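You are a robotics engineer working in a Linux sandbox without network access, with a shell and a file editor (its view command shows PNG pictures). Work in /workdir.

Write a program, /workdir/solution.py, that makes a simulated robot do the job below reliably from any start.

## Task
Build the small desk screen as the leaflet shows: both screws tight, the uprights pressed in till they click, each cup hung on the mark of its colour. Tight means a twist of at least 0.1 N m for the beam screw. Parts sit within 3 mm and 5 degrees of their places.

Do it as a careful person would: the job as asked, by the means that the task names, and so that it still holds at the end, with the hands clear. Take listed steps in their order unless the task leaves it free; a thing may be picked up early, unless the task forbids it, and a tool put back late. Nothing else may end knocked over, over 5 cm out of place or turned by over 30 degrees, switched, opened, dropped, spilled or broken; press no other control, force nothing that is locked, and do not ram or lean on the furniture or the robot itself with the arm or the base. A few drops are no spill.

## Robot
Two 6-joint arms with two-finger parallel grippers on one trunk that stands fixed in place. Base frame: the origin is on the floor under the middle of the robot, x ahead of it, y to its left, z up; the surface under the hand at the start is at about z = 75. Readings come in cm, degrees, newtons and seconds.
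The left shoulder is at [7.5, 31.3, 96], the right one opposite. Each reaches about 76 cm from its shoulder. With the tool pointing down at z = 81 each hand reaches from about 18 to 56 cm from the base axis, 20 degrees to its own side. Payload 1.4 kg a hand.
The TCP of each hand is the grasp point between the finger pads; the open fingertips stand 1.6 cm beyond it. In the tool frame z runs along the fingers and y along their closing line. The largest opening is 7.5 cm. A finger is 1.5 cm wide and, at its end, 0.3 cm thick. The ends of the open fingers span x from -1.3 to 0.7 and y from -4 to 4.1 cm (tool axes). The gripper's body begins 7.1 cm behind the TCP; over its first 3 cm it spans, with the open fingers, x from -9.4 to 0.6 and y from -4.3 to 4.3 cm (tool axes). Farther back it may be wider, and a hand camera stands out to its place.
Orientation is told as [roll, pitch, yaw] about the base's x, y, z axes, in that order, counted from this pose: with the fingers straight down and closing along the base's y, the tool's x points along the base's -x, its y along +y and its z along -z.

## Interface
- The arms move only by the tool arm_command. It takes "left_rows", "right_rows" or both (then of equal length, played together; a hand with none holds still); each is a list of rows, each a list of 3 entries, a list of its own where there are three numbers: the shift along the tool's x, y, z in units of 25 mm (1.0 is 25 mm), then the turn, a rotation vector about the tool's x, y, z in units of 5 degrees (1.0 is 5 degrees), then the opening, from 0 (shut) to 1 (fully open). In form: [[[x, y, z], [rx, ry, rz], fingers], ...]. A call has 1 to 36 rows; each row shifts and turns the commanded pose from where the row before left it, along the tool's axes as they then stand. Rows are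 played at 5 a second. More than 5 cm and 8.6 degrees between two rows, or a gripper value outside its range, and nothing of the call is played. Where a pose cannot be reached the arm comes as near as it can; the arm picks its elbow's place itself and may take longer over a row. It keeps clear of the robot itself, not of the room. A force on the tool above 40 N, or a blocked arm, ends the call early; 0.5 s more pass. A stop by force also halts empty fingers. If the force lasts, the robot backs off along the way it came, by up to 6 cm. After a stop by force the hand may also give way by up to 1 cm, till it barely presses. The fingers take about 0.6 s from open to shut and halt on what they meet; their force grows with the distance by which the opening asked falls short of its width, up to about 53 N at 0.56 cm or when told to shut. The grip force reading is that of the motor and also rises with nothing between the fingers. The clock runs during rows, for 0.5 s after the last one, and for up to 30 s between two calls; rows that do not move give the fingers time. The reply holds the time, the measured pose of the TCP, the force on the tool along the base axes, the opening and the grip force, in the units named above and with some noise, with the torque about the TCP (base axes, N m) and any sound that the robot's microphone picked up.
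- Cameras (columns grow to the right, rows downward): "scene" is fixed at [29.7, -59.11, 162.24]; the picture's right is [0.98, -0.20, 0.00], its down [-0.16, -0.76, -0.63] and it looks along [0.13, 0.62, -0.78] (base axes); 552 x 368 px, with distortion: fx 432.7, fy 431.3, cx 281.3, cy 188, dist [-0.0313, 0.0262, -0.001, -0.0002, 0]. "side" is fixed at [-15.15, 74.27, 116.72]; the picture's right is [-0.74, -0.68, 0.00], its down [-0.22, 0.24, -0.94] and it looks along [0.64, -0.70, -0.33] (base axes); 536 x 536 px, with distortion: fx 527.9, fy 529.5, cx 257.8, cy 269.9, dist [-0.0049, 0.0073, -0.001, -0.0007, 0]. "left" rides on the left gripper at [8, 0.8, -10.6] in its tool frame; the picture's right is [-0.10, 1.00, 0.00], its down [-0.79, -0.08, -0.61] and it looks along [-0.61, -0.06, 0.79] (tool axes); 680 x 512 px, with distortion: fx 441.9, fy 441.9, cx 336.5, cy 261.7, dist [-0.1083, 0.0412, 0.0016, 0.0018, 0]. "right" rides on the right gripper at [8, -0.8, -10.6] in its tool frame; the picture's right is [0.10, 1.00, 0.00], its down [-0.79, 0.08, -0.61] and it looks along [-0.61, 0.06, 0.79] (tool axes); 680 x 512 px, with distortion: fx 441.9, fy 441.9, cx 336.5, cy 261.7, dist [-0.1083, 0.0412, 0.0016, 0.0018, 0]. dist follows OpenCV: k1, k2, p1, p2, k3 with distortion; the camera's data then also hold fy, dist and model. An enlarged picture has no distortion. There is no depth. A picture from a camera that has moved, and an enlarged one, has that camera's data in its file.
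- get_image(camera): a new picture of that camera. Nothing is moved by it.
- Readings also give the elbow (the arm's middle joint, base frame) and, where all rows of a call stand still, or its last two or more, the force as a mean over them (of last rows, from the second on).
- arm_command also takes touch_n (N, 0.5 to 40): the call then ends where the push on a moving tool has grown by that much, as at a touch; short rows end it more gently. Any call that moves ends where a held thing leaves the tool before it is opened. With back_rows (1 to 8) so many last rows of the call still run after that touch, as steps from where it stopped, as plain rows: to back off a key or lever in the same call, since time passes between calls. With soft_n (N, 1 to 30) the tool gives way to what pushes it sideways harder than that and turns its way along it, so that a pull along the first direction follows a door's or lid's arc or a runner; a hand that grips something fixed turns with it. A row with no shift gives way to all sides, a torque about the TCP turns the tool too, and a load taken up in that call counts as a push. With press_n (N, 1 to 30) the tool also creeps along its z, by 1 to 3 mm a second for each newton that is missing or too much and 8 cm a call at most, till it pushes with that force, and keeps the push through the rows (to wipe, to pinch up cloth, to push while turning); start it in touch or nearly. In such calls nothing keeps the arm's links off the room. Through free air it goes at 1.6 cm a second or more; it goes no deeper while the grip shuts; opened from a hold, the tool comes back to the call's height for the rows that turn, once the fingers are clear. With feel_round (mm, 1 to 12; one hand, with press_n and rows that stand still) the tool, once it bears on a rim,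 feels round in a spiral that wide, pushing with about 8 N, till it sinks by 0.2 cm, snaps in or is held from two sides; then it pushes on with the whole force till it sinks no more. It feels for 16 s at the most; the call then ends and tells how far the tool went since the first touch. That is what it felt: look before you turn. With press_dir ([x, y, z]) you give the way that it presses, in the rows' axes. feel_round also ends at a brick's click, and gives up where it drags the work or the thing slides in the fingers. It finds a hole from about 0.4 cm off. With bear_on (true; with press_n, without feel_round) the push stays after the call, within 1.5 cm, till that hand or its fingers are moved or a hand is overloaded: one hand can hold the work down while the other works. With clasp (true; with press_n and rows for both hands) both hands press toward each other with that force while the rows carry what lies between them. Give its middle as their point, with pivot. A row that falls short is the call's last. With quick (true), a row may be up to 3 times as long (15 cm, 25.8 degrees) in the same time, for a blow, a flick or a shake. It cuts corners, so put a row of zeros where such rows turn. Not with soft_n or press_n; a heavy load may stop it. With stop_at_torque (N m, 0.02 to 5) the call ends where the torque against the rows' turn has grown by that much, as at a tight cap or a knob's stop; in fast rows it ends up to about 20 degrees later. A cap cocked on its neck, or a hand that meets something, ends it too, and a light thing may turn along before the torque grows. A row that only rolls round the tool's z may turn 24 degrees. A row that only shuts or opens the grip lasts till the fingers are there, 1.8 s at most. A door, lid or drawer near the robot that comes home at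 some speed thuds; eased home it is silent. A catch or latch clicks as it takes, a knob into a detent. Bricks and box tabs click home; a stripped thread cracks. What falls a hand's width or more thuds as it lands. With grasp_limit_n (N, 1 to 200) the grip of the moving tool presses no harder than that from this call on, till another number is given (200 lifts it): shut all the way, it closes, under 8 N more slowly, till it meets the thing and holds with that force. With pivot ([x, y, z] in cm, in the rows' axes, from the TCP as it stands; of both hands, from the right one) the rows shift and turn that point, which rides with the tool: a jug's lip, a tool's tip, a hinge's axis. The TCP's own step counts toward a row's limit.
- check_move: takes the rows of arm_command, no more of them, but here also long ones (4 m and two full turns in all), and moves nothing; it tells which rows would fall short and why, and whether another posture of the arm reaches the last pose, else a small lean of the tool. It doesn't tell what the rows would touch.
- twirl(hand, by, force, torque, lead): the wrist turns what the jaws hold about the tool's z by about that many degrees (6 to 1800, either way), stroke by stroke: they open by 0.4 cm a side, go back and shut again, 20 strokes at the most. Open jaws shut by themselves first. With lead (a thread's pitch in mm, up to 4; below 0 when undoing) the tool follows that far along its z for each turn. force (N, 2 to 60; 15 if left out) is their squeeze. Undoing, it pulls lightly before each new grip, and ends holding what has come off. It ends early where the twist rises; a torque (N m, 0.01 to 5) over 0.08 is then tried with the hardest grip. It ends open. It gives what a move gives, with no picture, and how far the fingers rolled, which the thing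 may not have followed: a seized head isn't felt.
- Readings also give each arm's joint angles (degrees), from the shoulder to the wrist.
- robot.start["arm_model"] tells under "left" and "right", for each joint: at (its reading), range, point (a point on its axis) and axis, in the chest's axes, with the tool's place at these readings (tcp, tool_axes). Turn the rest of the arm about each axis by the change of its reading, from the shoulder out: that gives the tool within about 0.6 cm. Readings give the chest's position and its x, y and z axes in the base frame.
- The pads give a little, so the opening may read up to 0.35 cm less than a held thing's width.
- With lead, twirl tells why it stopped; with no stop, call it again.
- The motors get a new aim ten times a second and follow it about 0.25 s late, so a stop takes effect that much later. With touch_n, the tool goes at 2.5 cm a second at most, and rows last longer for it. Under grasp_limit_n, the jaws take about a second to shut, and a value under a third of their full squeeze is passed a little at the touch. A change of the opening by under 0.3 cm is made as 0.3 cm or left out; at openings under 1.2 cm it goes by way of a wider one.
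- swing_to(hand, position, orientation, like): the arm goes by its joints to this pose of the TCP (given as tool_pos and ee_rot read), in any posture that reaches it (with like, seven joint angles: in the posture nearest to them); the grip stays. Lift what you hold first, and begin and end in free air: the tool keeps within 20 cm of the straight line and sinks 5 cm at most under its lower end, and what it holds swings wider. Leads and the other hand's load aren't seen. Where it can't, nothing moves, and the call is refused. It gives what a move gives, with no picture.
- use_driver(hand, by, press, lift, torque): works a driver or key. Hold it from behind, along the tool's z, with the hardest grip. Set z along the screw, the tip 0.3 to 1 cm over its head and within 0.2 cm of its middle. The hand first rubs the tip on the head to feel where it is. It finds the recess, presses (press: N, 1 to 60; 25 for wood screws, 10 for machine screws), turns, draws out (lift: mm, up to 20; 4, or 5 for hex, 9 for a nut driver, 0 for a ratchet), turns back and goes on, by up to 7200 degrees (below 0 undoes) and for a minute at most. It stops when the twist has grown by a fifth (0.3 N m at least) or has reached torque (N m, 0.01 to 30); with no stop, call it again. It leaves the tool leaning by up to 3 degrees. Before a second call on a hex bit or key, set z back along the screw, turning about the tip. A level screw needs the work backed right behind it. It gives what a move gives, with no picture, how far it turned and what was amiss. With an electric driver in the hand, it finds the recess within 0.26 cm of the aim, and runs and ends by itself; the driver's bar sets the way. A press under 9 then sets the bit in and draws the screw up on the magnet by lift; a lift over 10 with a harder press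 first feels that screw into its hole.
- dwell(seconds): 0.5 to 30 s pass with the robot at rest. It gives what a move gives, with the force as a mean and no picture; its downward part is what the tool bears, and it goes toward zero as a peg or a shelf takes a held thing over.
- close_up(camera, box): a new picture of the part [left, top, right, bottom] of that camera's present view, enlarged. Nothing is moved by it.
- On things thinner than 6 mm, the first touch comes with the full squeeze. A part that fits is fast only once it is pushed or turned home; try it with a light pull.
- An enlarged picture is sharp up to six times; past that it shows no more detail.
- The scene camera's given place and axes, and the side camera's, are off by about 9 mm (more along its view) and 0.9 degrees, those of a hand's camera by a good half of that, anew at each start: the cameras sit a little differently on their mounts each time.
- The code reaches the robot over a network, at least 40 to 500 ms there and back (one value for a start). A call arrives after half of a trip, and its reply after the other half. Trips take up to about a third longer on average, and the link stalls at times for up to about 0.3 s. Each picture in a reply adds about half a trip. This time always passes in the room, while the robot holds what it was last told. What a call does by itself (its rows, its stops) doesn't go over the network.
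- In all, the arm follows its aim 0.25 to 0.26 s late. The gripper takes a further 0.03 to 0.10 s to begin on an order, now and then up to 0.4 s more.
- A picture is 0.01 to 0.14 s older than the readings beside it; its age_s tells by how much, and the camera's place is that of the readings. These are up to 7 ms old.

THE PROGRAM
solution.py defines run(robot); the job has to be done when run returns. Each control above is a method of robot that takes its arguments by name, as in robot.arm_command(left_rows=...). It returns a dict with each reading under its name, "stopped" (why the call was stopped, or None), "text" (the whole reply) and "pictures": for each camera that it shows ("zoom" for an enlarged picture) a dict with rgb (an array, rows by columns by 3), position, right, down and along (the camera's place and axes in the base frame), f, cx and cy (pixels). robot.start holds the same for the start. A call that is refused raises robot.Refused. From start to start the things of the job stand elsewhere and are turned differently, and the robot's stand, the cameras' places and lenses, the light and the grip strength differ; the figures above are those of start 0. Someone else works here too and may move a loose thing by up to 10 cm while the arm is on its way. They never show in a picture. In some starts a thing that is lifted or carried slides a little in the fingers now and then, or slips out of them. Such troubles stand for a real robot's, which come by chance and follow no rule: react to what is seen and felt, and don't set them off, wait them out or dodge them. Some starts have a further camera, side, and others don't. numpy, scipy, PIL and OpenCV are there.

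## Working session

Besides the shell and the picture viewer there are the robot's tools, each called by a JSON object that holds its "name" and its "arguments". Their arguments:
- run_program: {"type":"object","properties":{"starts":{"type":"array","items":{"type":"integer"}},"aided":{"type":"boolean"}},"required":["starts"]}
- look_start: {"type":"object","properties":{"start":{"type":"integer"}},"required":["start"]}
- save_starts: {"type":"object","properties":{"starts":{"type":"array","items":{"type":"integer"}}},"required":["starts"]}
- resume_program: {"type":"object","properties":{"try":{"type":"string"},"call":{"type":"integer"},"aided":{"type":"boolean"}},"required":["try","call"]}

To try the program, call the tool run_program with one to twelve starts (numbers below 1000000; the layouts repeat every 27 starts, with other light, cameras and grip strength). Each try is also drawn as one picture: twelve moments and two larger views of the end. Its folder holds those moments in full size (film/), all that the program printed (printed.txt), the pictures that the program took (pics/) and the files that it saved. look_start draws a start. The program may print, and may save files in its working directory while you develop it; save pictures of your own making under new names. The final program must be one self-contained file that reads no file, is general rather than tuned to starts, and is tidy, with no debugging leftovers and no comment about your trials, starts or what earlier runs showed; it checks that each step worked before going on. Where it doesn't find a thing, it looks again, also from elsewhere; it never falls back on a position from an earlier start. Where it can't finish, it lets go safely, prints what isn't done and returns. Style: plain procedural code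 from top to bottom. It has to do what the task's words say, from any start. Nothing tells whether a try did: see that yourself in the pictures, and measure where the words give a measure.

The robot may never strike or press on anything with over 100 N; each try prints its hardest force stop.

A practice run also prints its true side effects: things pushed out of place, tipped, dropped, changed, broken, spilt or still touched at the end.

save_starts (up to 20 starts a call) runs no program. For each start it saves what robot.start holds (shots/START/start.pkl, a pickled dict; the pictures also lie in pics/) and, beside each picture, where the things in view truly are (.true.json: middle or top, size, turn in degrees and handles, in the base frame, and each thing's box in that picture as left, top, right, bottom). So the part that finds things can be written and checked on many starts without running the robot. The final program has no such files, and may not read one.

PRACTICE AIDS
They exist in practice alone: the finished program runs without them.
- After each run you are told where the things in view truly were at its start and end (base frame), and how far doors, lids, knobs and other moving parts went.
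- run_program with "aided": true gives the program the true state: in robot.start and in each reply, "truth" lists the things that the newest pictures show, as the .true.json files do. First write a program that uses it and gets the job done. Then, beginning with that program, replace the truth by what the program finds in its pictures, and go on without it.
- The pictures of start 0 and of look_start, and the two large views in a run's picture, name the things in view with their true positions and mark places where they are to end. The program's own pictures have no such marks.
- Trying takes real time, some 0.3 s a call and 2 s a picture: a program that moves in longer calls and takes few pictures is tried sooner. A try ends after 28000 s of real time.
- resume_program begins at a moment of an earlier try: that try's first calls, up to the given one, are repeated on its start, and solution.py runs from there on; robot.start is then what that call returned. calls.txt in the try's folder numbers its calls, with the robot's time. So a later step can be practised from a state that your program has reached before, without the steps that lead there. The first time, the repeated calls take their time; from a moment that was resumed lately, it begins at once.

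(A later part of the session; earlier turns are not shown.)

```bash
cd /workdir/dev; cat move.py plan.py look.py
```

```text
from find import *
# ---------------------------------------------------------------- driving the soft joints
# A joint moves only once its aim leads it by more than its friction. Long moves carry that lead
# along; the last millimetres are made by short pulses, after which the aim returns to rest.

FRICTION = np.array([0.4, 1.1, 0.9, 0.7, 0.6, 0.6])
REST_LEAD = np.array([0, -0.15, -0.15, 0, 0, 0])
STIFFNESS = 100 * np.radians([80, 80, 80, 16, 16, 16])
PULSE_FLOOR = np.array([1.0, 1.7, 1.5, 1.0, 1.1, 1.1])
PULSE_GAIN = np.array([0.35, 0.35, 0.65, 0.33, 0.4, 0.4])
JOINT_SETS = [[3, 4, 5], [0, 3, 4, 5], [1, 3, 4, 5], [0, 1, 3, 4, 5], [0, 1, 2, 3, 4, 5]]
SHOULDER, ELBOW = np.eye(6)[1:3]
OPEN = 7.5
WEIGHT = {"beam": 3.0, "rail": 1.2, "cup": 0.5, "slat": 0.6}


def begin_driving(robot):
    for hand in HANDS:
        ARM[hand].update(grip=OPEN, held=0, dropped=False, threshold=np.array([PULSE_FLOOR] * 2))
        take_aim(robot, hand)


def take_readings(reply):
    for hand in HANDS:
        arm_has_moved(hand, read_joints(reply, hand))
        ARM[hand]["width"] = reply[hand + "_opening"]
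    return reply


def force_lead(hand, read, force, point):
    """The lead of the aim that makes a point of the tool (in the tool's axes) push with this force."""
    frames = link_frames(hand, read)
    return force @ joint_rates(frames, shift(*apply(frames[6], point)))[:3] * np.degrees(1) / STIFFNESS


def rest_aim(hand, read):
    """The aim under which the arm, with its load, stays at these readings."""
    name = held_by(hand)
    load = force_lead(hand, read, WEIGHT.get(kind_of(name), 0) * Z, PLACE[name][:3, 3]) if name else 0
    return read + REST_LEAD + load


def take_aim(robot, hand):
    """In free air, set the aim anew after a call that has left it unknown."""
    aim = np.clip(rest_aim(hand, ARM[hand]["read"]), LOWEST + 1, HIGHEST - 1)
    T = link_frames(hand, aim)[6]
    R = T[:3, :3] @ DOWN
    angles = np.degrees([np.arctan2(R[2, 1], R[2, 2]), -np.arcsin(R[2, 0]), np.arctan2(R[1, 0], R[0, 0])])
    try:
        take_readings(robot.swing_to(hand=hand, position=T[:3, 3].tolist(), orientation=angles.tolist()))
        ARM[hand].update(aim=aim, lost=False)
    except robot.Refused:
        trace("REFUSED swing", hand, aim)  #dbg
        ARM[hand].update(aim=ARM[hand].get("aim", aim), lost=False)


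def play(robot, hand, aims, **options):
    """Send the arm through a list of aims, one row each, or more where a row would be too long."""
    arm, rows, ends = ARM[hand], [], []
    for aim in np.clip(aims, LOWEST - 1, HIGHEST + 1):
        last = ends[-1] if ends else arm["aim"]
        step = gap(link_frames(hand, last)[6], link_frames(hand, aim)[6])
        pieces = 1 + int(max(np.linalg.norm(step[:3]) / 4.5, np.linalg.norm(step[3:]) / 8))
        frames = link_frames(hand, np.linspace(last, aim, pieces + 1))[6]
        for before, after, end in zip(frames, frames[1:], np.linspace(last, aim, pieces + 1)[1:]):
            step = gap(before, after)
            rows.append([(step[:3] / 2.5).tolist(), (step[3:] / 5).tolist(), arm["grip"] / OPEN])
            ends.append(end)
    for first in range(0, len(rows), 36):
        reply = take_readings(robot.arm_command(**{hand + "_rows": rows[first:first + 36]}, **options))
        arm["aim"] = ends[first:first + 36][-1]
        reply["stopped"] = reply["stopped"] or "out of reach" * ("out of reach" in reply["text"])
        if reply["stopped"]:
            trace("STOPPED", hand, reply["stopped"])  #dbg
            arm["aim"] = rest_aim(hand, arm["read"])
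            arm["dropped"] |= "left the tool" in reply["stopped"]
            break
    arm["lost"] |= bool(reply["stopped"])
    return reply


def set_grip(robot, hand, width, **options):
    ARM[hand]["grip"] = float(np.clip(width, 0, OPEN))
    return play(robot, hand, [ARM[hand]["aim"]] * 2, **options)


def track(robot, hand, reads, push=0 * Z):
    """Move through a list of joint readings, a row each, pushing with a force on the way."""
    arm, reads = ARM[hand], np.array(reads)
    ahead = np.gradient(np.vstack([arm["read"], reads]), axis=0)[1:] if len(reads) > 1 else reads - arm["read"]
    heading = np.clip(ahead * len(reads) / 0.25, -1, 1)
    aims = [rest_aim(hand, read) + FRICTION * sign + force_lead(hand, read, push, 0 * Z) for read, sign in zip(reads, heading)]
    first = aims[0] - reads[0] + arm["read"]
    for read in reads[:-1]:
        arm_has_moved(hand, read)
    reply = play(robot, hand, [first] + aims + [aims[-1], aims[-1] if push.any() else rest_aim(hand, reads[-1])])
    trace("  track", hand, len(reads), "miss", arm["read"] - reads[-1], *([held_by(hand), force_lead(hand, arm["read"], Z, PLACE[held_by(hand)][:3, 3])] if held_by(hand) else []))  #dbg
    return reply


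def relax(robot, hand):
    return play(robot, hand, np.linspace(ARM[hand]["aim"], rest_aim(hand, ARM[hand]["read"]), 4)[1:])


def straight_way(hand, start, goal, count):
    move = gap(start, goal)
    return reading_for(hand, np.array([start @ nudge(move * part) for part in np.linspace(0, 1, count + 1)[1:]]))


def glide(robot, hand, goal, stride=0.8, push=0 * Z):
    """Move the tool along a straight line, by about stride cm a row and as far as the joints allow."""
    reads, room = straight_way(hand, where(hand), goal, 2 + int(pose_distance(where(hand), goal) / stride))
    count = np.cumprod(room > min(reading_for(hand, where(hand))[1], 0) - 0.3).sum()
    trace("GLIDE CUT", hand, count, len(reads)) if count < len(reads) else 0  #dbg
    if count:
        track(robot, hand, reads[:count], push)


def pulse(robot, hand, wanted):
    """Tap the joints on by small angles, and learn from the outcome how hard each has to be tapped."""
    arm = ARM[hand]
    before, sign = arm["read"], np.sign(wanted) * (abs(wanted) > 0.012)
    size = np.minimum(abs(wanted + arm["play"] + sign * PLAY), 0.45)
    slot = (sign > 0).astype(int), np.arange(6)
    rest, tap = rest_aim(hand, before), sign * (arm["threshold"][slot] + size / PULSE_GAIN)
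    play(robot, hand, [rest + tap * (1 - ELBOW), rest] + [rest, rest + tap * ELBOW, rest] * bool(tap @ ELBOW))
    short = np.clip(size - sign * (arm["read"] - before), -0.15, 0.1) * abs(sign)
    arm["threshold"][slot] = np.clip(arm["threshold"][slot] + 0.5 * short / PULSE_GAIN, 0.5 * PULSE_FLOOR, 1.7 * PULSE_FLOOR)
    trace("    pulse", hand, sign * size, "got", arm["read"] - before, "thr", arm["threshold"][slot] / PULSE_FLOOR)  #dbg


def settle(robot, hand, goal, tip, room, tries=10):
    """Pulse until the frame tip, which rides on the tool, is at goal; room is the miss allowed along and about its axes.

    The wrist's joints answer a pulse best, so the others are used only where it can't do without them.
    """
    for attempt in range(tries + 1):
        frames = arm_frames(hand)
        miss = gap(frames[6] @ tip, goal) / room
        trace("   settle", hand, miss * room)  #dbg
        if np.linalg.norm(miss) < 1.2 or attempt == tries or np.linalg.norm((miss * room)[:3]) > 3:
            break
        for joints in JOINT_SETS:
            rates, wanted = joint_rates(frames, frames[6] @ tip)[:, joints] / np.array(room)[:, None], np.zeros(6)
            wanted[joints] = np.linalg.solve(rates.T @ rates + 0.5 * np.eye(len(joints)), rates.T @ miss)
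            if np.linalg.norm(miss - rates @ wanted[joints]) < 0.9:
                break
        pulse(robot, hand, wanted)
from move import *
# ---------------------------------------------------------------- keeping clear

FIXTURES = {}
HOME = np.array([0, 0, 105, 65, 0, 0])


def outer_points(name):
    """Points on a thing's edges, about a centimetre apart."""
    points = SHAPES[name]["edges"][:, :3]
    return points[np.unique((points / 1.2).round(), axis=0, return_index=True)[1]]


def thing_distance(points, T, solids):
    """Distance of each point from a group of solids; far points get their distance from the box round it."""
    local = apply(inverse(T), points)
    low, high = np.min([solid[0] for solid in solids], 0), np.max([solid[1] for solid in solids], 0)
    distance = solid_distance(local, low, high, ())
    near = distance < 4
    distance[near] = np.min([solid_distance(local[near], *solid) for solid in solids], 0)
    return distance


def sphere_distance(points, centres, radii):
    flat = points.reshape(-1, 3)
    squares = (flat * flat).sum(1)[:, None] - 2 * flat @ centres.T + (centres * centres).sum(1)
    return (np.sqrt(np.maximum(squares, 0)) - radii).min(1).reshape(points.shape[:-1])


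def surroundings(hand, skip=()):
    """What a hand has to keep clear of, as (pose, solids)."""
    groups = [(np.eye(4), [solid]) for key, solid in FURNITURE.items() if key not in skip]
    groups += [group for key, group in FIXTURES.items() if key not in skip]
    return groups + [(where(name), SHAPES[name]["solids"]) for name in PLACE if name not in skip and not (hand and CARRIER[name] == hand)]


def clearance(hand, reads, width, groups, load=None, others=None):
    """For each set of readings, how near the arm and its load (points in the tool's axes) come to anything."""
    frames = arm_frames(hand, reads)
    points, radii = body_spheres(frames, width)
    nearest = np.full(len(reads), 99.0)
    if load is not None:
        load = load @ frames[6][:, :3, :3].transpose(0, 2, 1) + frames[6][:, None, :3, 3]
        nearest = (np.linalg.norm(load[:, ::3, None] - points[:, None, -11:], axis=-1) - radii[-11:]).min((1, 2))
        points, radii = np.concatenate([points, load], 1), np.r_[radii, np.zeros(load.shape[1])]
    other = OTHER[hand]
    for read in [ARM[other]["read"]] if others is None else others:
        centres, sizes = body_spheres(arm_frames(other, read), ARM[other]["width"])
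        nearest = np.minimum(nearest, (sphere_distance(points, centres[::2], sizes[::2] + 1) - radii).min(1))
    for T, solids in groups:
        nearest = np.minimum(nearest, (thing_distance(points, T, solids) - radii).min(1))
    return nearest


def load_points(hand):
    name = held_by(hand)
    return apply(PLACE[name], outer_points(name)) if name else None


def joint_distance(a, b):
    return np.linalg.norm((a - b) * [0.8, 0.7, 0.6, 0.45, 0.45, 0.45], axis=-1)


def find_way(hand, goal, margin):
    """Corners of a path in joint space that keeps a margin from everything, save near its two ends."""
    start, groups, load = ARM[hand]["read"], surroundings(hand), load_points(hand)
    width = max(ARM[hand]["width"], ARM[hand]["grip"])
    ends = clearance(hand, np.array([start, goal]), width, groups, load) - 0.2

    def free(reads):
        needed = np.minimum(ends[0] + margin / 20 * joint_distance(reads, start), ends[1] + margin / 20 * joint_distance(reads, goal))
        return clearance(hand, reads, width, groups, load) >= np.minimum(needed, margin)

    def passable(a, b):
        reads = np.linspace(a, b, 3 + int(joint_distance(a, b) / 1.5))
        return free(reads[2::4]).all() and free(reads).all()

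    trace("  margin", margin, ends) if margin < 2 else 0  #dbg
    if passable(start, goal):
        return [start, goal]
    exits = [shift(z=up) @ arm_frames(hand, read)[6] @ shift(z=-back) for read in (start, goal) for up in (0, 4, 9, 15) for back in (0, 4, 9)]
    exits, room = reading_for(hand, np.array(exits))
    for spread in (10, 18, 35):
        nodes = start + np.clip(RANDOM.uniform(-0.3, 1.3, (250, 1)), 0, 1) * (goal - start)
        nodes[::2, 1:5] += RANDOM.uniform(0.2, 1.1, (125, 1)) * (HOME - nodes[::2])[:, 1:5]
        nodes += RANDOM.normal(size=(250, 6)) * RANDOM.uniform(0.3, 1, (250, 1)) * spread
        nodes = np.vstack([exits[room > 1], np.clip(nodes, LOWEST + [4, 4, 25, 4, 4, 4], HIGHEST - 4)])
        nodes = np.vstack([start, goal, nodes[free(nodes)][:95]])
        cost, passed = joint_distance(nodes[:, None], nodes[None]) + 3, set()
        for end in (0, 1):
            steps = nodes[end] + np.minimum(np.array([2, 5, 9])[:, None] / cost[end], 1)[..., None] * (nodes - nodes[end])
            blocked = ~free(steps.reshape(-1, 6)).reshape(3, -1).all(0)
            cost[end, blocked] = cost[blocked, end] = np.inf
        for _ in range(200):
            lengths, before = dijkstra(cost, indices=0, return_predecessors=True)
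            if np.isinf(lengths[1]):
                break
            way = [1]
            while way[0]:
                way.insert(0, before[way[0]])
            for a, b in zip(way, way[1:]):
                if (a, b) not in passed and not passable(nodes[a], nodes[b]):
                    cost[a, b] = cost[b, a] = np.inf
                    break
                passed.add((a, b))
            else:
                return nodes[way]
    return None


def travel(robot, hand, goal):
    """Go through free air to these joint readings; tells whether the arm got there."""
    if ARM[hand]["lost"]:
        take_aim(robot, hand)
    corners = next((way for way in (find_way(hand, goal, margin) for margin in (2.5, 1.5, 0.8)) if way is not None), None)
    trace("  travel", hand, goal, "corners", None if corners is None else len(corners))  #dbg
    if corners is None:
        return False
    reads = []
    for a, b in zip(corners, corners[1:]):
        part = np.linspace(0, 1, 4 + int(joint_distance(a, b) / (2.2 if held_by(hand) else 3.2)))[1:, None]
        reads += list(a + (b - a) * (part - 0.8 * np.sin(2 * np.pi * part) / (2 * np.pi)))
    arrived = not track(robot, hand, reads)["stopped"]
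    take_aim(robot, hand)
    return arrived


def travel_to(robot, hand, tool):
    """Go through free air to this pose of the tool, if it is within reach."""
    goal, room = reading_for(hand, tool)
    trace("OUT OF REACH", hand, goal, room) if room < 0 else 0  #dbg
    return room > 0 and travel(robot, hand, goal)
from plan import *
# ---------------------------------------------------------------- looking


def take_view(robot, hand):
    loosen_arms(0.025)
    return make_view(robot.get_image(camera=hand)["pictures"][hand])


def take_close_views(robot, hand, view, spots):
    """Enlarged pictures round spots, each a point of the room and a radius."""
    views = []
    for point, radius in spots:
        point = apply(inverse(camera_pose(hand)), [point])
        half = np.clip(radius * view["f"][0] / max(point[0, 2], 1), 45, 200) * view["size"] / view["size"][1]
        if in_picture(view, point)[0] and half[1] < 200:
            middle = np.clip(project(view, point)[0], half, view["size"] - half)
            corners = np.r_[middle - half, middle + half].round().astype(int).tolist()
            views.append(make_view(robot.close_up(camera=hand, box=corners)["pictures"]["zoom"]))
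    return views


def look(robot, hand, names, spots=()):
    """Take pictures with one hand and follow these things in them; tells the share of each that was seen."""
    view = take_view(robot, hand)
    views = [view] + take_close_views(robot, hand, view, spots)
    shares = {name: follow(hand, views, name, 0.5, True) for name in names}
    show(hand, views)  #dbg
    return shares


def viewpoint(hand, points, distances, steepness, others=None, across=None, skip=(), margin=3.5):
    """Joint readings from which the hand's camera sees the points well, or None.

    The camera looks down at about the given steepness, across a given direction if one is given,
    and the arm keeps clear of the other one at each of the readings others.
    """
    count, middle = 10000, np.mean(points, 0)
    azimuth, rise = RANDOM.uniform(-np.pi, np.pi, count), np.radians(np.clip(RANDOM.normal(steepness, 15, count), 8, 88))
    sight = np.c_[np.cos(azimuth) * np.cos(rise), np.sin(azimuth) * np.cos(rise), -np.sin(rise)]
    distance = RANDOM.uniform(*distances, count)
    right = unit(np.cross(sight, Z))
    cameras = np.zeros((count, 4, 4)) + np.eye(4)
    aside = Rotation.from_euler("zyx", RANDOM.normal((0, 0, -17), (30, 14, 6), (count, 3)), degrees=True).as_matrix()
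    cameras[:, :3, :3] = np.stack([right, np.cross(sight, right), sight], -1) @ aside
    cameras[:, :3, 3] = middle - sight * distance[:, None]
    reads, room = reading_for(hand, cameras @ inverse(ARM[hand]["mount"]))
    local = (np.array(points) - cameras[:, None, :3, 3]) @ cameras[:, :3, :3]
    u, v = abs(local[..., 0]) / np.maximum(local[..., 2], 1), local[..., 1] / np.maximum(local[..., 2], 1)
    framed = ((u < 0.7) & (abs(v) < 0.54) & ((v < -0.16) | (u > 0.22 + 0.8 * v + ARM[hand]["width"] / 26))).mean(1)
    merit = 3 * framed - distance / 30 - abs(np.degrees(rise) - steepness) / 50
    merit -= (joint_distance(reads, ARM[hand]["read"]) + joint_distance(reads, HOME)) / 150
    if across is not None:
        merit += abs(np.cross(unit(sight * [1, 1, 0]), unit(across * [1, 1, 0]))[:, 2])
    ranked, order = np.array([k for k in np.argsort(-merit) if room[k] > 5]), []
    for first in range(0, min(len(ranked), 1200), 150):
        if len(order) < 20:
            some = ranked[first:first + 150]
            order += list(some[clearance(hand, reads[some], ARM[hand]["width"], surroundings(hand), load_points(hand), others) > margin])
    other = OTHER[hand]
    solids = body_solids(arm_frames(other, None if others is None else others[0]), ARM[other]["width"], True)
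    solids += [(where(name),) + solid for name in PLACE if name not in skip for solid in SHAPES[name]["solids"]]
    order = order[:30]
    for k in order:
        merit[k] -= 3 * hidden(local[k], [(inverse(cameras[k]) @ solid[0],) + solid[1:] for solid in solids]).mean()
    trace("  viewpoint", hand, middle, len(order), *([] if not len(order) else [cameras[max(order, key=merit.__getitem__)][:3, 3], merit[order].max(), framed[max(order, key=merit.__getitem__)]]))  #dbg
    return reads[max(order, key=merit.__getitem__)] if order else None
```

```bash
cd /workdir/dev; cat grasp.py handle.py haul.py
```

```text
from survey import *
# ---------------------------------------------------------------- choosing how to hold a part

WORKABLE, COMFORTABLE, HOPELESS = 1.0, 4.0, -15.0
PARKING = np.array([[20.5, -50], [66, 64]])


def grasp_pose(point, heading, lean):
    """The tool at a point of a part, closing across the heading and leaning so that the fingers point along it."""
    return shift(*point) @ spin(Z, heading) @ spin(Y, -lean) @ pose(DOWN)


def tip_depth(lean):
    """How far the lowest corner of the fingers lies below the TCP."""
    return 1.65 * np.cos(np.radians(lean)) + 0.72 * abs(np.sin(np.radians(lean)))


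def grasps_of(name):
    """Ways to hold a part, each as the tool's pose on it, the width between the fingers and how much it is disliked."""
    kind, ways = kind_of(name), []
    if kind == "foot":
        for heading, lean in product(range(0, 360, 10), range(0, 51, 5)):
            ways.append((grasp_pose((STUD, 0, tip_depth(lean) + 1.3), heading, lean) @ shift(0.3), 1.2, lean / 20))
    if kind == "spacer":
        for heading, lean, back in product(range(0, 360, 10), range(0, 56, 5), (0, 0.6)):
            point = turn(Z, heading) @ (-back - 0.8 * np.sin(np.radians(lean)), 0, tip_depth(lean) + 0.4 + lean / 60)
            ways.append((grasp_pose(point, heading, lean), 5.2, lean / 12 + 4 * back))
    if kind == "screw":
        for heading, lean in product(range(0, 360, 10), (0, 8, 16)):
            point = turn(Z, heading) @ (-1.5 * np.sin(np.radians(lean)), 0, 1.65 * np.cos(np.radians(lean)) - 0.1)
            ways.append((grasp_pose(point, heading, lean), 1.1, lean / 3))
    if kind == "upright":
        for heading, lean, height in product((0, 180), range(-20, 61, 10), (7, 8.5, 10, 12)):
            ways.append((grasp_pose((0, 0, height), heading, lean), 2.05, abs(lean) / 20 + height / 5))
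    if kind in ("beam", "rail", "slat"):
        width, spare, far = {"beam": (4.0, 0.35, 2), "rail": (2.2, 0.25, 6), "slat": (1.2, 1.4, 6)}[kind]
        for heading, lean, along in product((0, 180), range(-30, 41, 5), range(-far, far + 1, 2)):
            ways.append((grasp_pose((along, 0, tip_depth(lean) + spare), heading, lean), width, abs(lean) / 15 + 3 * abs(along) / far))
    if kind == "cup":
        half, length, top = CUPS[name]
        for heading, lean, depth in product((0, 180), range(-50, 51, 10), (0.3, 1.3)):
            ways.append((grasp_pose((0, -HOOK / 2, top - 0.4 - depth), heading + 90, lean), 2 * half, abs(lean) / 20))
            ways.append((grasp_pose((0, 0.14 - length, top - 0.4 - depth), heading, lean), 0.28, 1 + abs(lean) / 20))
    return np.array([way[0] for way in ways]), np.array([way[1] for way in ways]), np.array([way[2] for way in ways])


def likenesses(name):
    """The turns of a part that leave it looking the same."""
    period = SHAPES[name]["period"] or 10
    return np.array([spin(Z, angle) for angle in range(0, 360, period)])


def opening_for(width):
    return min(OPEN, width + 1.4 + width / 12)


def joint_ease(hand, tools, rise):
    """The joint readings at each of many tool poses, and how good the room of the joints is there and higher up."""
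    reads, room = reading_for(hand, tools)
    room = np.minimum(room, reading_for(hand, shift(z=rise) @ tools)[1] + 2)
    return reads, np.minimum(room, 16) / 2 - 4 * np.maximum(5 - room, 0)


def tool_ease(hand, tools, widths, groups, rise):
    """How easy each of many tool poses is, for the joints and for the distance from things."""
    reads, ease = joint_ease(hand, tools, rise)
    widths = np.broadcast_to(widths, ease.shape)
    for width in np.unique(widths[ease > -8]):
        these = (ease > -8) & (widths == width)
        ease[these] += 20 * np.minimum(clearance(hand, reads[these], opening_for(width), groups, others=[]) - 0.05, 0)
    return ease


def appeal(ease, dislike):
    return ease - dislike - np.maximum(COMFORTABLE - ease, 0) - 30 * (ease < WORKABLE)


def choose_grasp(hand, name, goals, rise, skip=()):
    """The best way for a hand to take a part that is to end at one of the goals."""
    tools, widths, dislike = grasps_of(name)
    first = tool_ease(hand, where(name) @ tools, widths, surroundings(hand, skip), 4)
    good = np.argsort(-appeal(first, dislike))[:max(12, 600 // len(goals))]
    second = tool_ease(hand, goals[:, None] @ tools[good], widths[good], surroundings(hand, [name, *skip]), rise)
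    appeals = appeal(np.minimum(first[good], second), dislike[good])
    goal, way = np.unravel_index(np.argmax(appeals + 0.2 * (first[good] + second)), appeals.shape)
    trace("  grasp", hand, name, "appeal", appeals[goal, way], first[good[way]], second[goal, way], "at", tools[good[way]][:3, 3], "lean", tilt_of(tools[good[way]] @ pose(DOWN)), widths[good[way]])  #dbg
    return {"hand": hand, "tool": tools[good[way]], "width": widths[good[way]], "goal": goals[goal], "appeal": appeals[goal, way]}


def best_grasp(name, goals, rise):
    return max((choose_grasp(hand, name, goals, rise) for hand in HANDS), key=lambda grasp: grasp["appeal"])


def free_places(name, ways, groups, swept=None, count=40000):
    """Places on the table where a part may be put down, clear of things and of the swept spheres, and how much each is disliked."""
    cells = np.stack(np.meshgrid(*(np.arange(low, high) for low, high in PARKING.T), TABLE + np.array([1, 5]), indexing="ij"), -1)
    space = np.min([thing_distance(cells, *group) for group in groups], 0)
    if swept:
        space = np.minimum(space, sphere_distance(cells, swept[0][::3], swept[1][::3]) - 1)
    space = np.pad(space.min(2), 1)
    here, points = where(name), outer_points(name)
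    places = np.c_[RANDOM.uniform(*PARKING, (count, 2)), RANDOM.normal(size=count) * RANDOM.choice([15, 120], count)]
    poses = flat_poses(places + [0, 0, yaw_of(here)]) @ np.array(ways)[RANDOM.integers(len(ways), size=count)]
    points = points[RANDOM.permutation(len(points))[:60]] @ poses[:, :2, :3].swapaxes(1, 2) + poses[:, None, :2, 3]
    index = np.clip(points - PARKING[0] + 1.5, 0, np.array(space.shape) - 1).astype(int)
    nearest = space[index[..., 0], index[..., 1]].min(1)
    cost = np.hypot(*(places[:, :2] - here[:2, 3]).T) / 30 + np.maximum(5 - nearest, 0) + np.maximum(23 - points[..., 0].min(1), 0) / 2
    free = np.flatnonzero(nearest > 2)
    return poses[free], cost[free]


def handy_grasps(hand, name, place, groups, rise):
    """A few good grasps of a part at this place, also for the part turned round: tool poses, widths, dislikes and ease."""
    tools, widths, dislike = grasps_of(name)
    ease = tool_ease(hand, place @ tools, widths, groups, rise)
    good = np.flatnonzero(ease > WORKABLE)
    good = good[np.argsort(RANDOM.normal(size=len(good)) / 2 - appeal(ease, dislike)[good])[:10]]
    turns = likenesses(name)[::9 if name in SPACERS + SCREWS else 1]
    return np.reshape(turns[:, None] @ tools[good], (-1, 4, 4)), *(np.tile(column[good], len(turns)) for column in (widths, dislike, ease))


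def leg_appeal(poses, ways, groups=None):
    """For each of these poses of a part, the appeal of the best of the grasps of each hand, among these things if given."""
    appeals = [np.full(len(poses), -99.0)]
    for hand, (tools, widths, dislike, ease) in ways.items():
        if len(tools):
            tools = poses[:, None] @ tools
            here = tool_ease(hand, tools, widths, groups, 4) if groups else joint_ease(hand, tools, 4)[1]
            appeals.append(appeal(np.minimum(here, ease), dislike).max(1))
    return np.max(appeals, 0)


def choose_stopover(name, ways, seat, rise, swept=None, ahead=()):
    """A place on the table to which a part can be brought now, and from which it can later go to its seat, and its appeal.

    By that time the groups of solids ahead stand on the table, too.
    """
    now, later = surroundings(None, [name]), surroundings(None, [name]) + list(ahead)
    poses, cost = (column[:2500] for column in free_places(name, ways, surroundings(None, [name, "table"]) + list(ahead), swept))
    if not len(poses):
        return None, -99
    fetching = {hand: handy_grasps(hand, name, where(name), surroundings(hand), 4) for hand in HANDS}
    seating = {hand: handy_grasps(hand, name, seat, surroundings(hand, list(PLACE) if ahead else [name]), rise) for hand in HANDS}
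    best = np.argsort(cost + RANDOM.uniform(0, 5, len(cost)) - leg_appeal(poses, fetching) - leg_appeal(poses, seating))[:100]
    first, second = leg_appeal(poses[best], fetching, now), leg_appeal(poses[best], seating, later)
    choice = np.argmax(first + second - cost[best])
    trace("  stopover", name, poses[best[choice]][:3, 3], yaw_of(poses[best[choice]]), "appeal", min(first[choice], second[choice]), first[choice], second[choice], "cost", cost[best[choice]], len(poses))  #dbg
    return poses[best[choice]], min(first[choice], second[choice])


def way_out(hand, tool, width, groups):
    """A pose some way up and back from this one that is clear of things, with a clear line between the two."""
    ends = [shift(z=up) @ tool @ shift(z=-back) for up, back in product((0, 2, 4, 6, 8, 11), repeat=2) if 3 < up + back < 15]
    ways = [straight_way(hand, tool, end, 8) for end in ends]
    clear = clearance(hand, np.vstack([reads for reads, _ in ways]), width, groups, others=[]).reshape(len(ends), 8)
    room = np.array([room.min() for _, room in ways])
    length = np.array([pose_distance(tool, end) for end in ends])
    merit = 8 * np.minimum(clear.min(1), 0.3) + 1.5 * np.minimum(clear[:, -1], 2.2) + np.minimum(room, 6) / 2 + np.minimum(room - 1, 0) * 3
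    return ends[np.argmax(merit - length / 10)]
from grasp import *
# ---------------------------------------------------------------- taking and setting down

GENTLE = {"slat": 30, "cup": 25}
PINCH_ROOM = np.array([0.2, 0.12, 0.12, 2, 2, 2])


def neighbours(name):
    """The things on the table nearest to this one, which steady the camera's pose in a picture of it."""
    others = [other for other in riders_of(None) if other != name]
    return sorted(others, key=lambda other: np.linalg.norm((where(name) - where(other))[:3, 3]))[:3]


def go_home(robot, hand):
    home = HOME + [35 * SIDE[hand], 0, 0, 0, 0, 0]
    return joint_distance(ARM[hand]["read"], home) < 3 or travel(robot, hand, home)


def tool_for(name, place):
    """The pose of the tool at which the part that it holds is at this place in the room."""
    return place @ inverse(PLACE[name])


def small_spot(name):
    return [(where(name)[:3, 3], 2.5)] if name in SCREWS else []


def is_there(robot, hand, name):
    """Look whether a thing is still where it was, and learn its place more exactly."""
    view = take_view(robot, hand)
    views = [view] + take_close_views(robot, hand, view, small_spot(name))
    for other in neighbours(name):
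        follow(hand, views, other, 0.65, other == CARRIER[name])
    loosen(name, [0.05, 0.05, 0.02, 2 if name in SLATS else 0.2, 0.1, 0.3])
    share = follow(hand, views, name, 0.55, True)
    show(hand, views)  #dbg
    trace("  is there", name, share)  #dbg
    return share > 0


def draw_back(robot, hand):
    glide(robot, hand, way_out(hand, where(hand), ARM[hand]["width"], surroundings(hand)), 0.6)


def inspect(robot, name):
    """Look at a thing from up to two good viewpoints; tells whether it is there."""
    points = apply(where(name), 1.15 * outer_points(name))
    for across in (None, RANDOM.normal(size=3)):
        hand = nearer_hand(points.mean(0))
        goal = viewpoint(hand, points[RANDOM.integers(len(points), size=24)], (20, 55), 50, across=across, skip=[name])
        if goal is not None and travel(robot, hand, goal) and is_there(robot, hand, name):
            return True
    return False


def relocate(robot, name):
    """Make sure where a thing is that was not seen in its place; tells whether it is known again."""
    for thing in (CARRIER[name], name):
        if thing and not inspect(robot, thing):
            return find_again(robot, thing)
    return True


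def reach_for(robot, name, grasp):
    """Bring the open fingers round a thing; tells whether that went as planned."""
    hand, tool, opening = grasp["hand"], grasp["tool"], opening_for(grasp["width"])
    go_home(robot, OTHER[hand])
    before = where(name)
    above = gap(before @ tool, way_out(hand, before @ tool, opening, surroundings(hand)))
    ARM[hand]["grip"] = opening
    if not travel_to(robot, hand, before @ tool @ nudge(above)):
        return False
    for part in (1, 0.3):
        if part < 1 or np.linalg.norm(gap(where(hand), where(name) @ tool @ nudge(above))[:3]) > 1.5:
            glide(robot, hand, where(name) @ tool @ nudge(above * part))
        if not is_there(robot, hand, name):
            glide(robot, hand, where(name) @ tool @ nudge(above))
            relocate(robot, name)
            return False
    glide(robot, hand, shift(z=0.15) @ where(name) @ tool, 0.5)
    settle(robot, hand, where(name) @ tool, np.eye(4), PINCH_ROOM * (0.4 if name in SCREWS else 1))
    return True


def let_go(robot, hand, name, carrier):
    """Open the fingers and draw the hand away."""
    relax(robot, hand)
    if CARRIER[name] == hand:
        attach(name, carrier)
    set_grip(robot, hand, opening_for(ARM[hand]["held"]), grasp_limit_n=200)
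    draw_back(robot, hand)


def grip(robot, name, grasp):
    """Shut the fingers on a thing; tells whether they stopped at its width."""
    hand = grasp["hand"]
    set_grip(robot, hand, 0, grasp_limit_n=GENTLE.get(kind_of(name), 200))
    play(robot, hand, [ARM[hand]["aim"]] * 3)
    ARM[hand].update(held=grasp["width"], dropped=False)
    trace("  gripped", name, ARM[hand]["width"], grasp["width"], gap(where(name) @ grasp["tool"], where(hand)))  #dbg
    return abs(ARM[hand]["width"] - grasp["width"] + 0.15) < 0.5


def still_held(robot, hand, name):
    """Check that a part is in the hand yet, and search for it if it has slipped out."""
    if not ARM[hand]["dropped"] and ARM[hand]["width"] > ARM[hand]["held"] - 0.7:
        return True
    trace("DROPPED", name, ARM[hand]["width"], where(name)[:3, 3], truth_list())  #dbg
    checkpoint("dropped_" + name)  #dbg
    take_aim(robot, hand)
    find_again(robot, name)
    return False


def take(robot, name, grasp, lift=4):
    """Pick a part up; tells whether it is in the hand."""
    hand = grasp["hand"]
    if not reach_for(robot, name, grasp):
        return False
    if not grip(robot, name, grasp):
        let_go(robot, hand, name, None)
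        relocate(robot, name)
        return False
    attach(name, hand)
    loosen(name, [0.12, 0.12, 0.08, 3 if name in SLATS else 1.5, 1.5, 1.5])
    glide(robot, hand, shift(z=1.5) @ where(hand), 0.4)
    glide(robot, hand, shift(z=lift - 1.5) @ where(hand), 0.6)
    if not still_held(robot, hand, name):
        return False
    look(robot, hand, [name], small_spot(name))
    trace("  in hand", name, gap(inverse(grasp["tool"]), PLACE[name]), ARM[hand]["width"])  #dbg
    return True


def carry(robot, hand, name, place):
    """Carry the part in the hand through free air to this place; tells whether it got there."""
    for _ in range(3):
        arrived = travel_to(robot, hand, tool_for(name, place))
        if not still_held(robot, hand, name):
            return False
        loosen_grip(name, 0.12, 1)
        if arrived:
            return True
    return False


def set_down(robot, hand, name, place):
    """Carry a part to a place on the table and leave it there."""
    if not carry(robot, hand, name, shift(z=3) @ place):
        return False
    look(robot, hand, [name])
    glide(robot, hand, tool_for(name, shift(z=-0.3) @ place), 0.4)
    let_go(robot, hand, name, None)
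    loosen(name, [0.3, 0.3, 0.3, 2, 2, 2])
    suppose(name, None, place, np.where(np.tile(abs(place[2, :3]) > 0.9, 2), [0.01] * 3 + [90] * 3, [9] * 3 + [0.02] * 3))
    return is_there(robot, hand, name) or relocate(robot, name)


def put_aside(robot, hand):
    """Put down whatever the hand still holds, at the nearest free place that it reaches."""
    name = held_by(hand)
    if name:
        ways = [way for way in lying_ways(name) if tilt_of(way) < 1] or lying_ways(name)
        poses, cost = (column[:1500] for column in free_places(name, ways, surroundings(None, [name, "table"])))
        ease = tool_ease(hand, poses @ inverse(PLACE[name]), ARM[hand]["held"], surroundings(hand), 4)
        for choice in np.argsort(cost - 2 * np.minimum(ease, 6))[:3]:
            if held_by(hand) and ease[choice] > 0:
                set_down(robot, hand, name, poses[choice])


def move_part(robot, name, place):
    """Bring a part to another place on the table; tells whether it is there."""
    grasp = best_grasp(name, place @ likenesses(name), 4)
    return grasp["appeal"] > HOPELESS and take(robot, name, grasp) and set_down(robot, grasp["hand"], name, grasp["goal"])
from handle import *
# ---------------------------------------------------------------- bringing the foot within reach
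# Pulled by one stud, the foot trails like a cart whose axle lies TRAIL behind that stud.

TRAIL = 18.0
SITE, SITE_ROOM = np.array([39.5, 1.0, -145.0]), np.array([2.5, 3.0, 14.0])
IN_THE_WAY = ["rail", "beam"] + list(CUPS)
SCREEN = [box((-21, -8, 0), (21, 8, 1)), box((-21, -3, 0), (21, 3, 22))]


def trailing_places(foot, tracks):
    """The foot's places (x, y, yaw) as its stud follows each of the tracks."""
    axle, places = apply(foot, (STUD - TRAIL, 0, 0))[:2], []
    for stud in np.moveaxis(tracks, -2, 0):
        along = unit(stud - axle)
        axle = stud - TRAIL * along
        places.append(np.concatenate([stud - STUD * along, np.degrees(np.arctan2(along[..., 1:], along[..., :1]))], -1))
    return np.stack(places, -2)


def plan_haul(skip):
    """Places through which the foot can be pulled to the building site, clear of the things that stay."""
    foot = where("foot")
    start, part = stud_of(foot)[:2], np.linspace(0, 1, 25)[1:, None]
    ends = stud_of(flat_poses(SITE))[:2] + RANDOM.normal(size=(1500, 1, 2)) * 3.5
    bends = RANDOM.normal(size=(1500, 1, 2)) * np.linalg.norm(ends - start, axis=-1, keepdims=True) / 6
    places = trailing_places(foot, start + (ends - start) * part + 4 * part * (1 - part) * bends)
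    cost = (((places[:, -1] - SITE) / SITE_ROOM) ** 2).sum(1) + (bends[:, 0] ** 2).sum(1) / 20
    places, cost = places[np.argsort(cost)[:200]], np.sort(cost)[:200]
    rim = [(x, y, 0.5) for x in np.linspace(-17, 17, 12) for y in (-5, 5)] + [(x, y, 0.5) for x in (-19, 19) for y in (-2, 2)]
    poses = shift(z=TABLE) @ flat_poses(places[:, 1::2])
    points = np.array(rim) @ poses[..., :3, :3].swapaxes(-1, -2) + poses[..., None, :3, 3]
    nearest = np.min([thing_distance(points, *group).min(-1) for group in surroundings("right", skip + ["foot", "table", "leaflet", "screwdriver"])], 0)
    cost += 3 * np.maximum(2.5 - nearest.min(1), 0) ** 2 + np.maximum(4 - nearest[:, -1], 0) ** 2
    cost += np.maximum(21 - points[:, -1, :24, 0].min(1), 0) ** 2
    trace("  haul plan", places[cost.argmin(), -1], cost.min(), nearest[cost.argmin()].min())  #dbg
    return shift(z=TABLE) @ flat_poses(places[cost.argmin()])


def swept_space(poses, tool):
    """Spheres that the foot and the hand on its stud pass through."""
    centres, radii = body_spheres(arm_frames("right", reading_for("right", poses @ tool)[0]), 2)
    plate = np.vstack([apply(T, [(x, y, 1) for x in range(-18, 19, 3) for y in (-3, 3)]) for T in poses])
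    low = centres[..., 2] - radii < TABLE + 12
    return np.vstack([plate, centres[low]]), np.r_[np.full(len(plate), 2.5), (radii + 0 * low)[low]]


def clear_the_way(robot):
    """Set aside the parts that lie where the foot has to pass."""
    poses = np.vstack([where("foot")[None], plan_haul(IN_THE_WAY)])
    swept = swept_space(poses, choose_grasp("right", "foot", poses[-1:], 0, IN_THE_WAY)["tool"])
    for name in 3 * IN_THE_WAY:
        if name in PLACE and sphere_distance(apply(where(name), outer_points(name)), *swept).min() < 1.2:
            place, worth = choose_stopover(name, lying_ways(name)[:1], poses[-1] @ SEATS[name], 3, swept, [(poses[-1], SCREEN)])
            if worth > HOPELESS:
                move_part(robot, name, place)
            for hand in HANDS:
                put_aside(robot, hand)
            checkpoint("parked_" + name)  #dbg


def stud_of(foot):
    return foot[..., :3, 3] + STUD * foot[..., :3, 0]


def trail_to(stud):
    """The foot's pose once its stud has been pulled straight to this point."""
    track = np.linspace(stud_of(where("foot")), stud, 5)[1:, :2]
    return shift(z=TABLE) @ flat_poses(trailing_places(where("foot"), track)[-1])


def drag_foot(robot, poses):
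    """Pull the foot through these poses with the hand that grips its stud, pushing as hard as it takes."""
    tool, force = inverse(where("foot")) @ where("right"), 9.0
    for _ in range(10):
        stud = stud_of(where("foot"))
        ahead = np.linalg.norm(stud_of(poses) - stud, axis=1)
        if ahead[-1] < 1 or ahead.argmin() == len(poses) - 1 or ARM["right"]["width"] < 0.8:
            break
        goal = trail_to(stud_of(poses[np.flatnonzero(ahead < max(3.5, ahead.min() + 1)).max()]))
        heading = unit(stud_of(goal) - stud)
        glide(robot, "right", goal @ tool, 0.7, force * heading)
        reached = stud_of(where("right") @ inverse(tool))
        force = min(force + 1.5 * (stud_of(goal) - reached) @ heading, 22)
        PLACE["foot"] = trail_to(reached)
        loosen_flat("foot", 0.8, 3)
        loosen(("right", "slack"), [0.2, 0.2, 0.2, 0.6, 0.6, 0.3])
        look(robot, "right", ["foot"])
        trace("  haul", where("foot")[:2, 3], yaw_of(where("foot")), "force", force, "slip", gap(where("foot") @ tool, where("right")), ARM["right"]["width"])  #dbg


def haul_foot(robot):
    """Pull the foot by its right stud, a stretch at a time, to where both hands can work on it."""
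    for _ in range(10):
        poses = plan_haul([])
        lengths = np.linalg.norm(stud_of(poses) - stud_of(where("foot")), axis=1)
        if lengths[-1] < 2:
            return True
        poses = poses[lengths < 0.01 + lengths[-1] / np.ceil(lengths[-1] / 13)]
        grasp = choose_grasp("right", "foot", shift(-5) @ poses[-1:], 0)
        if reach_for(robot, "foot", grasp):
            if grip(robot, "foot", grasp):
                drag_foot(robot, poses)
            let_go(robot, "right", "foot", None)
            loosen_flat("foot", 0.5, 2)
            if not is_there(robot, "right", "foot"):
                relocate(robot, "foot")
        if "foot" not in PLACE:
            break
    return False
```

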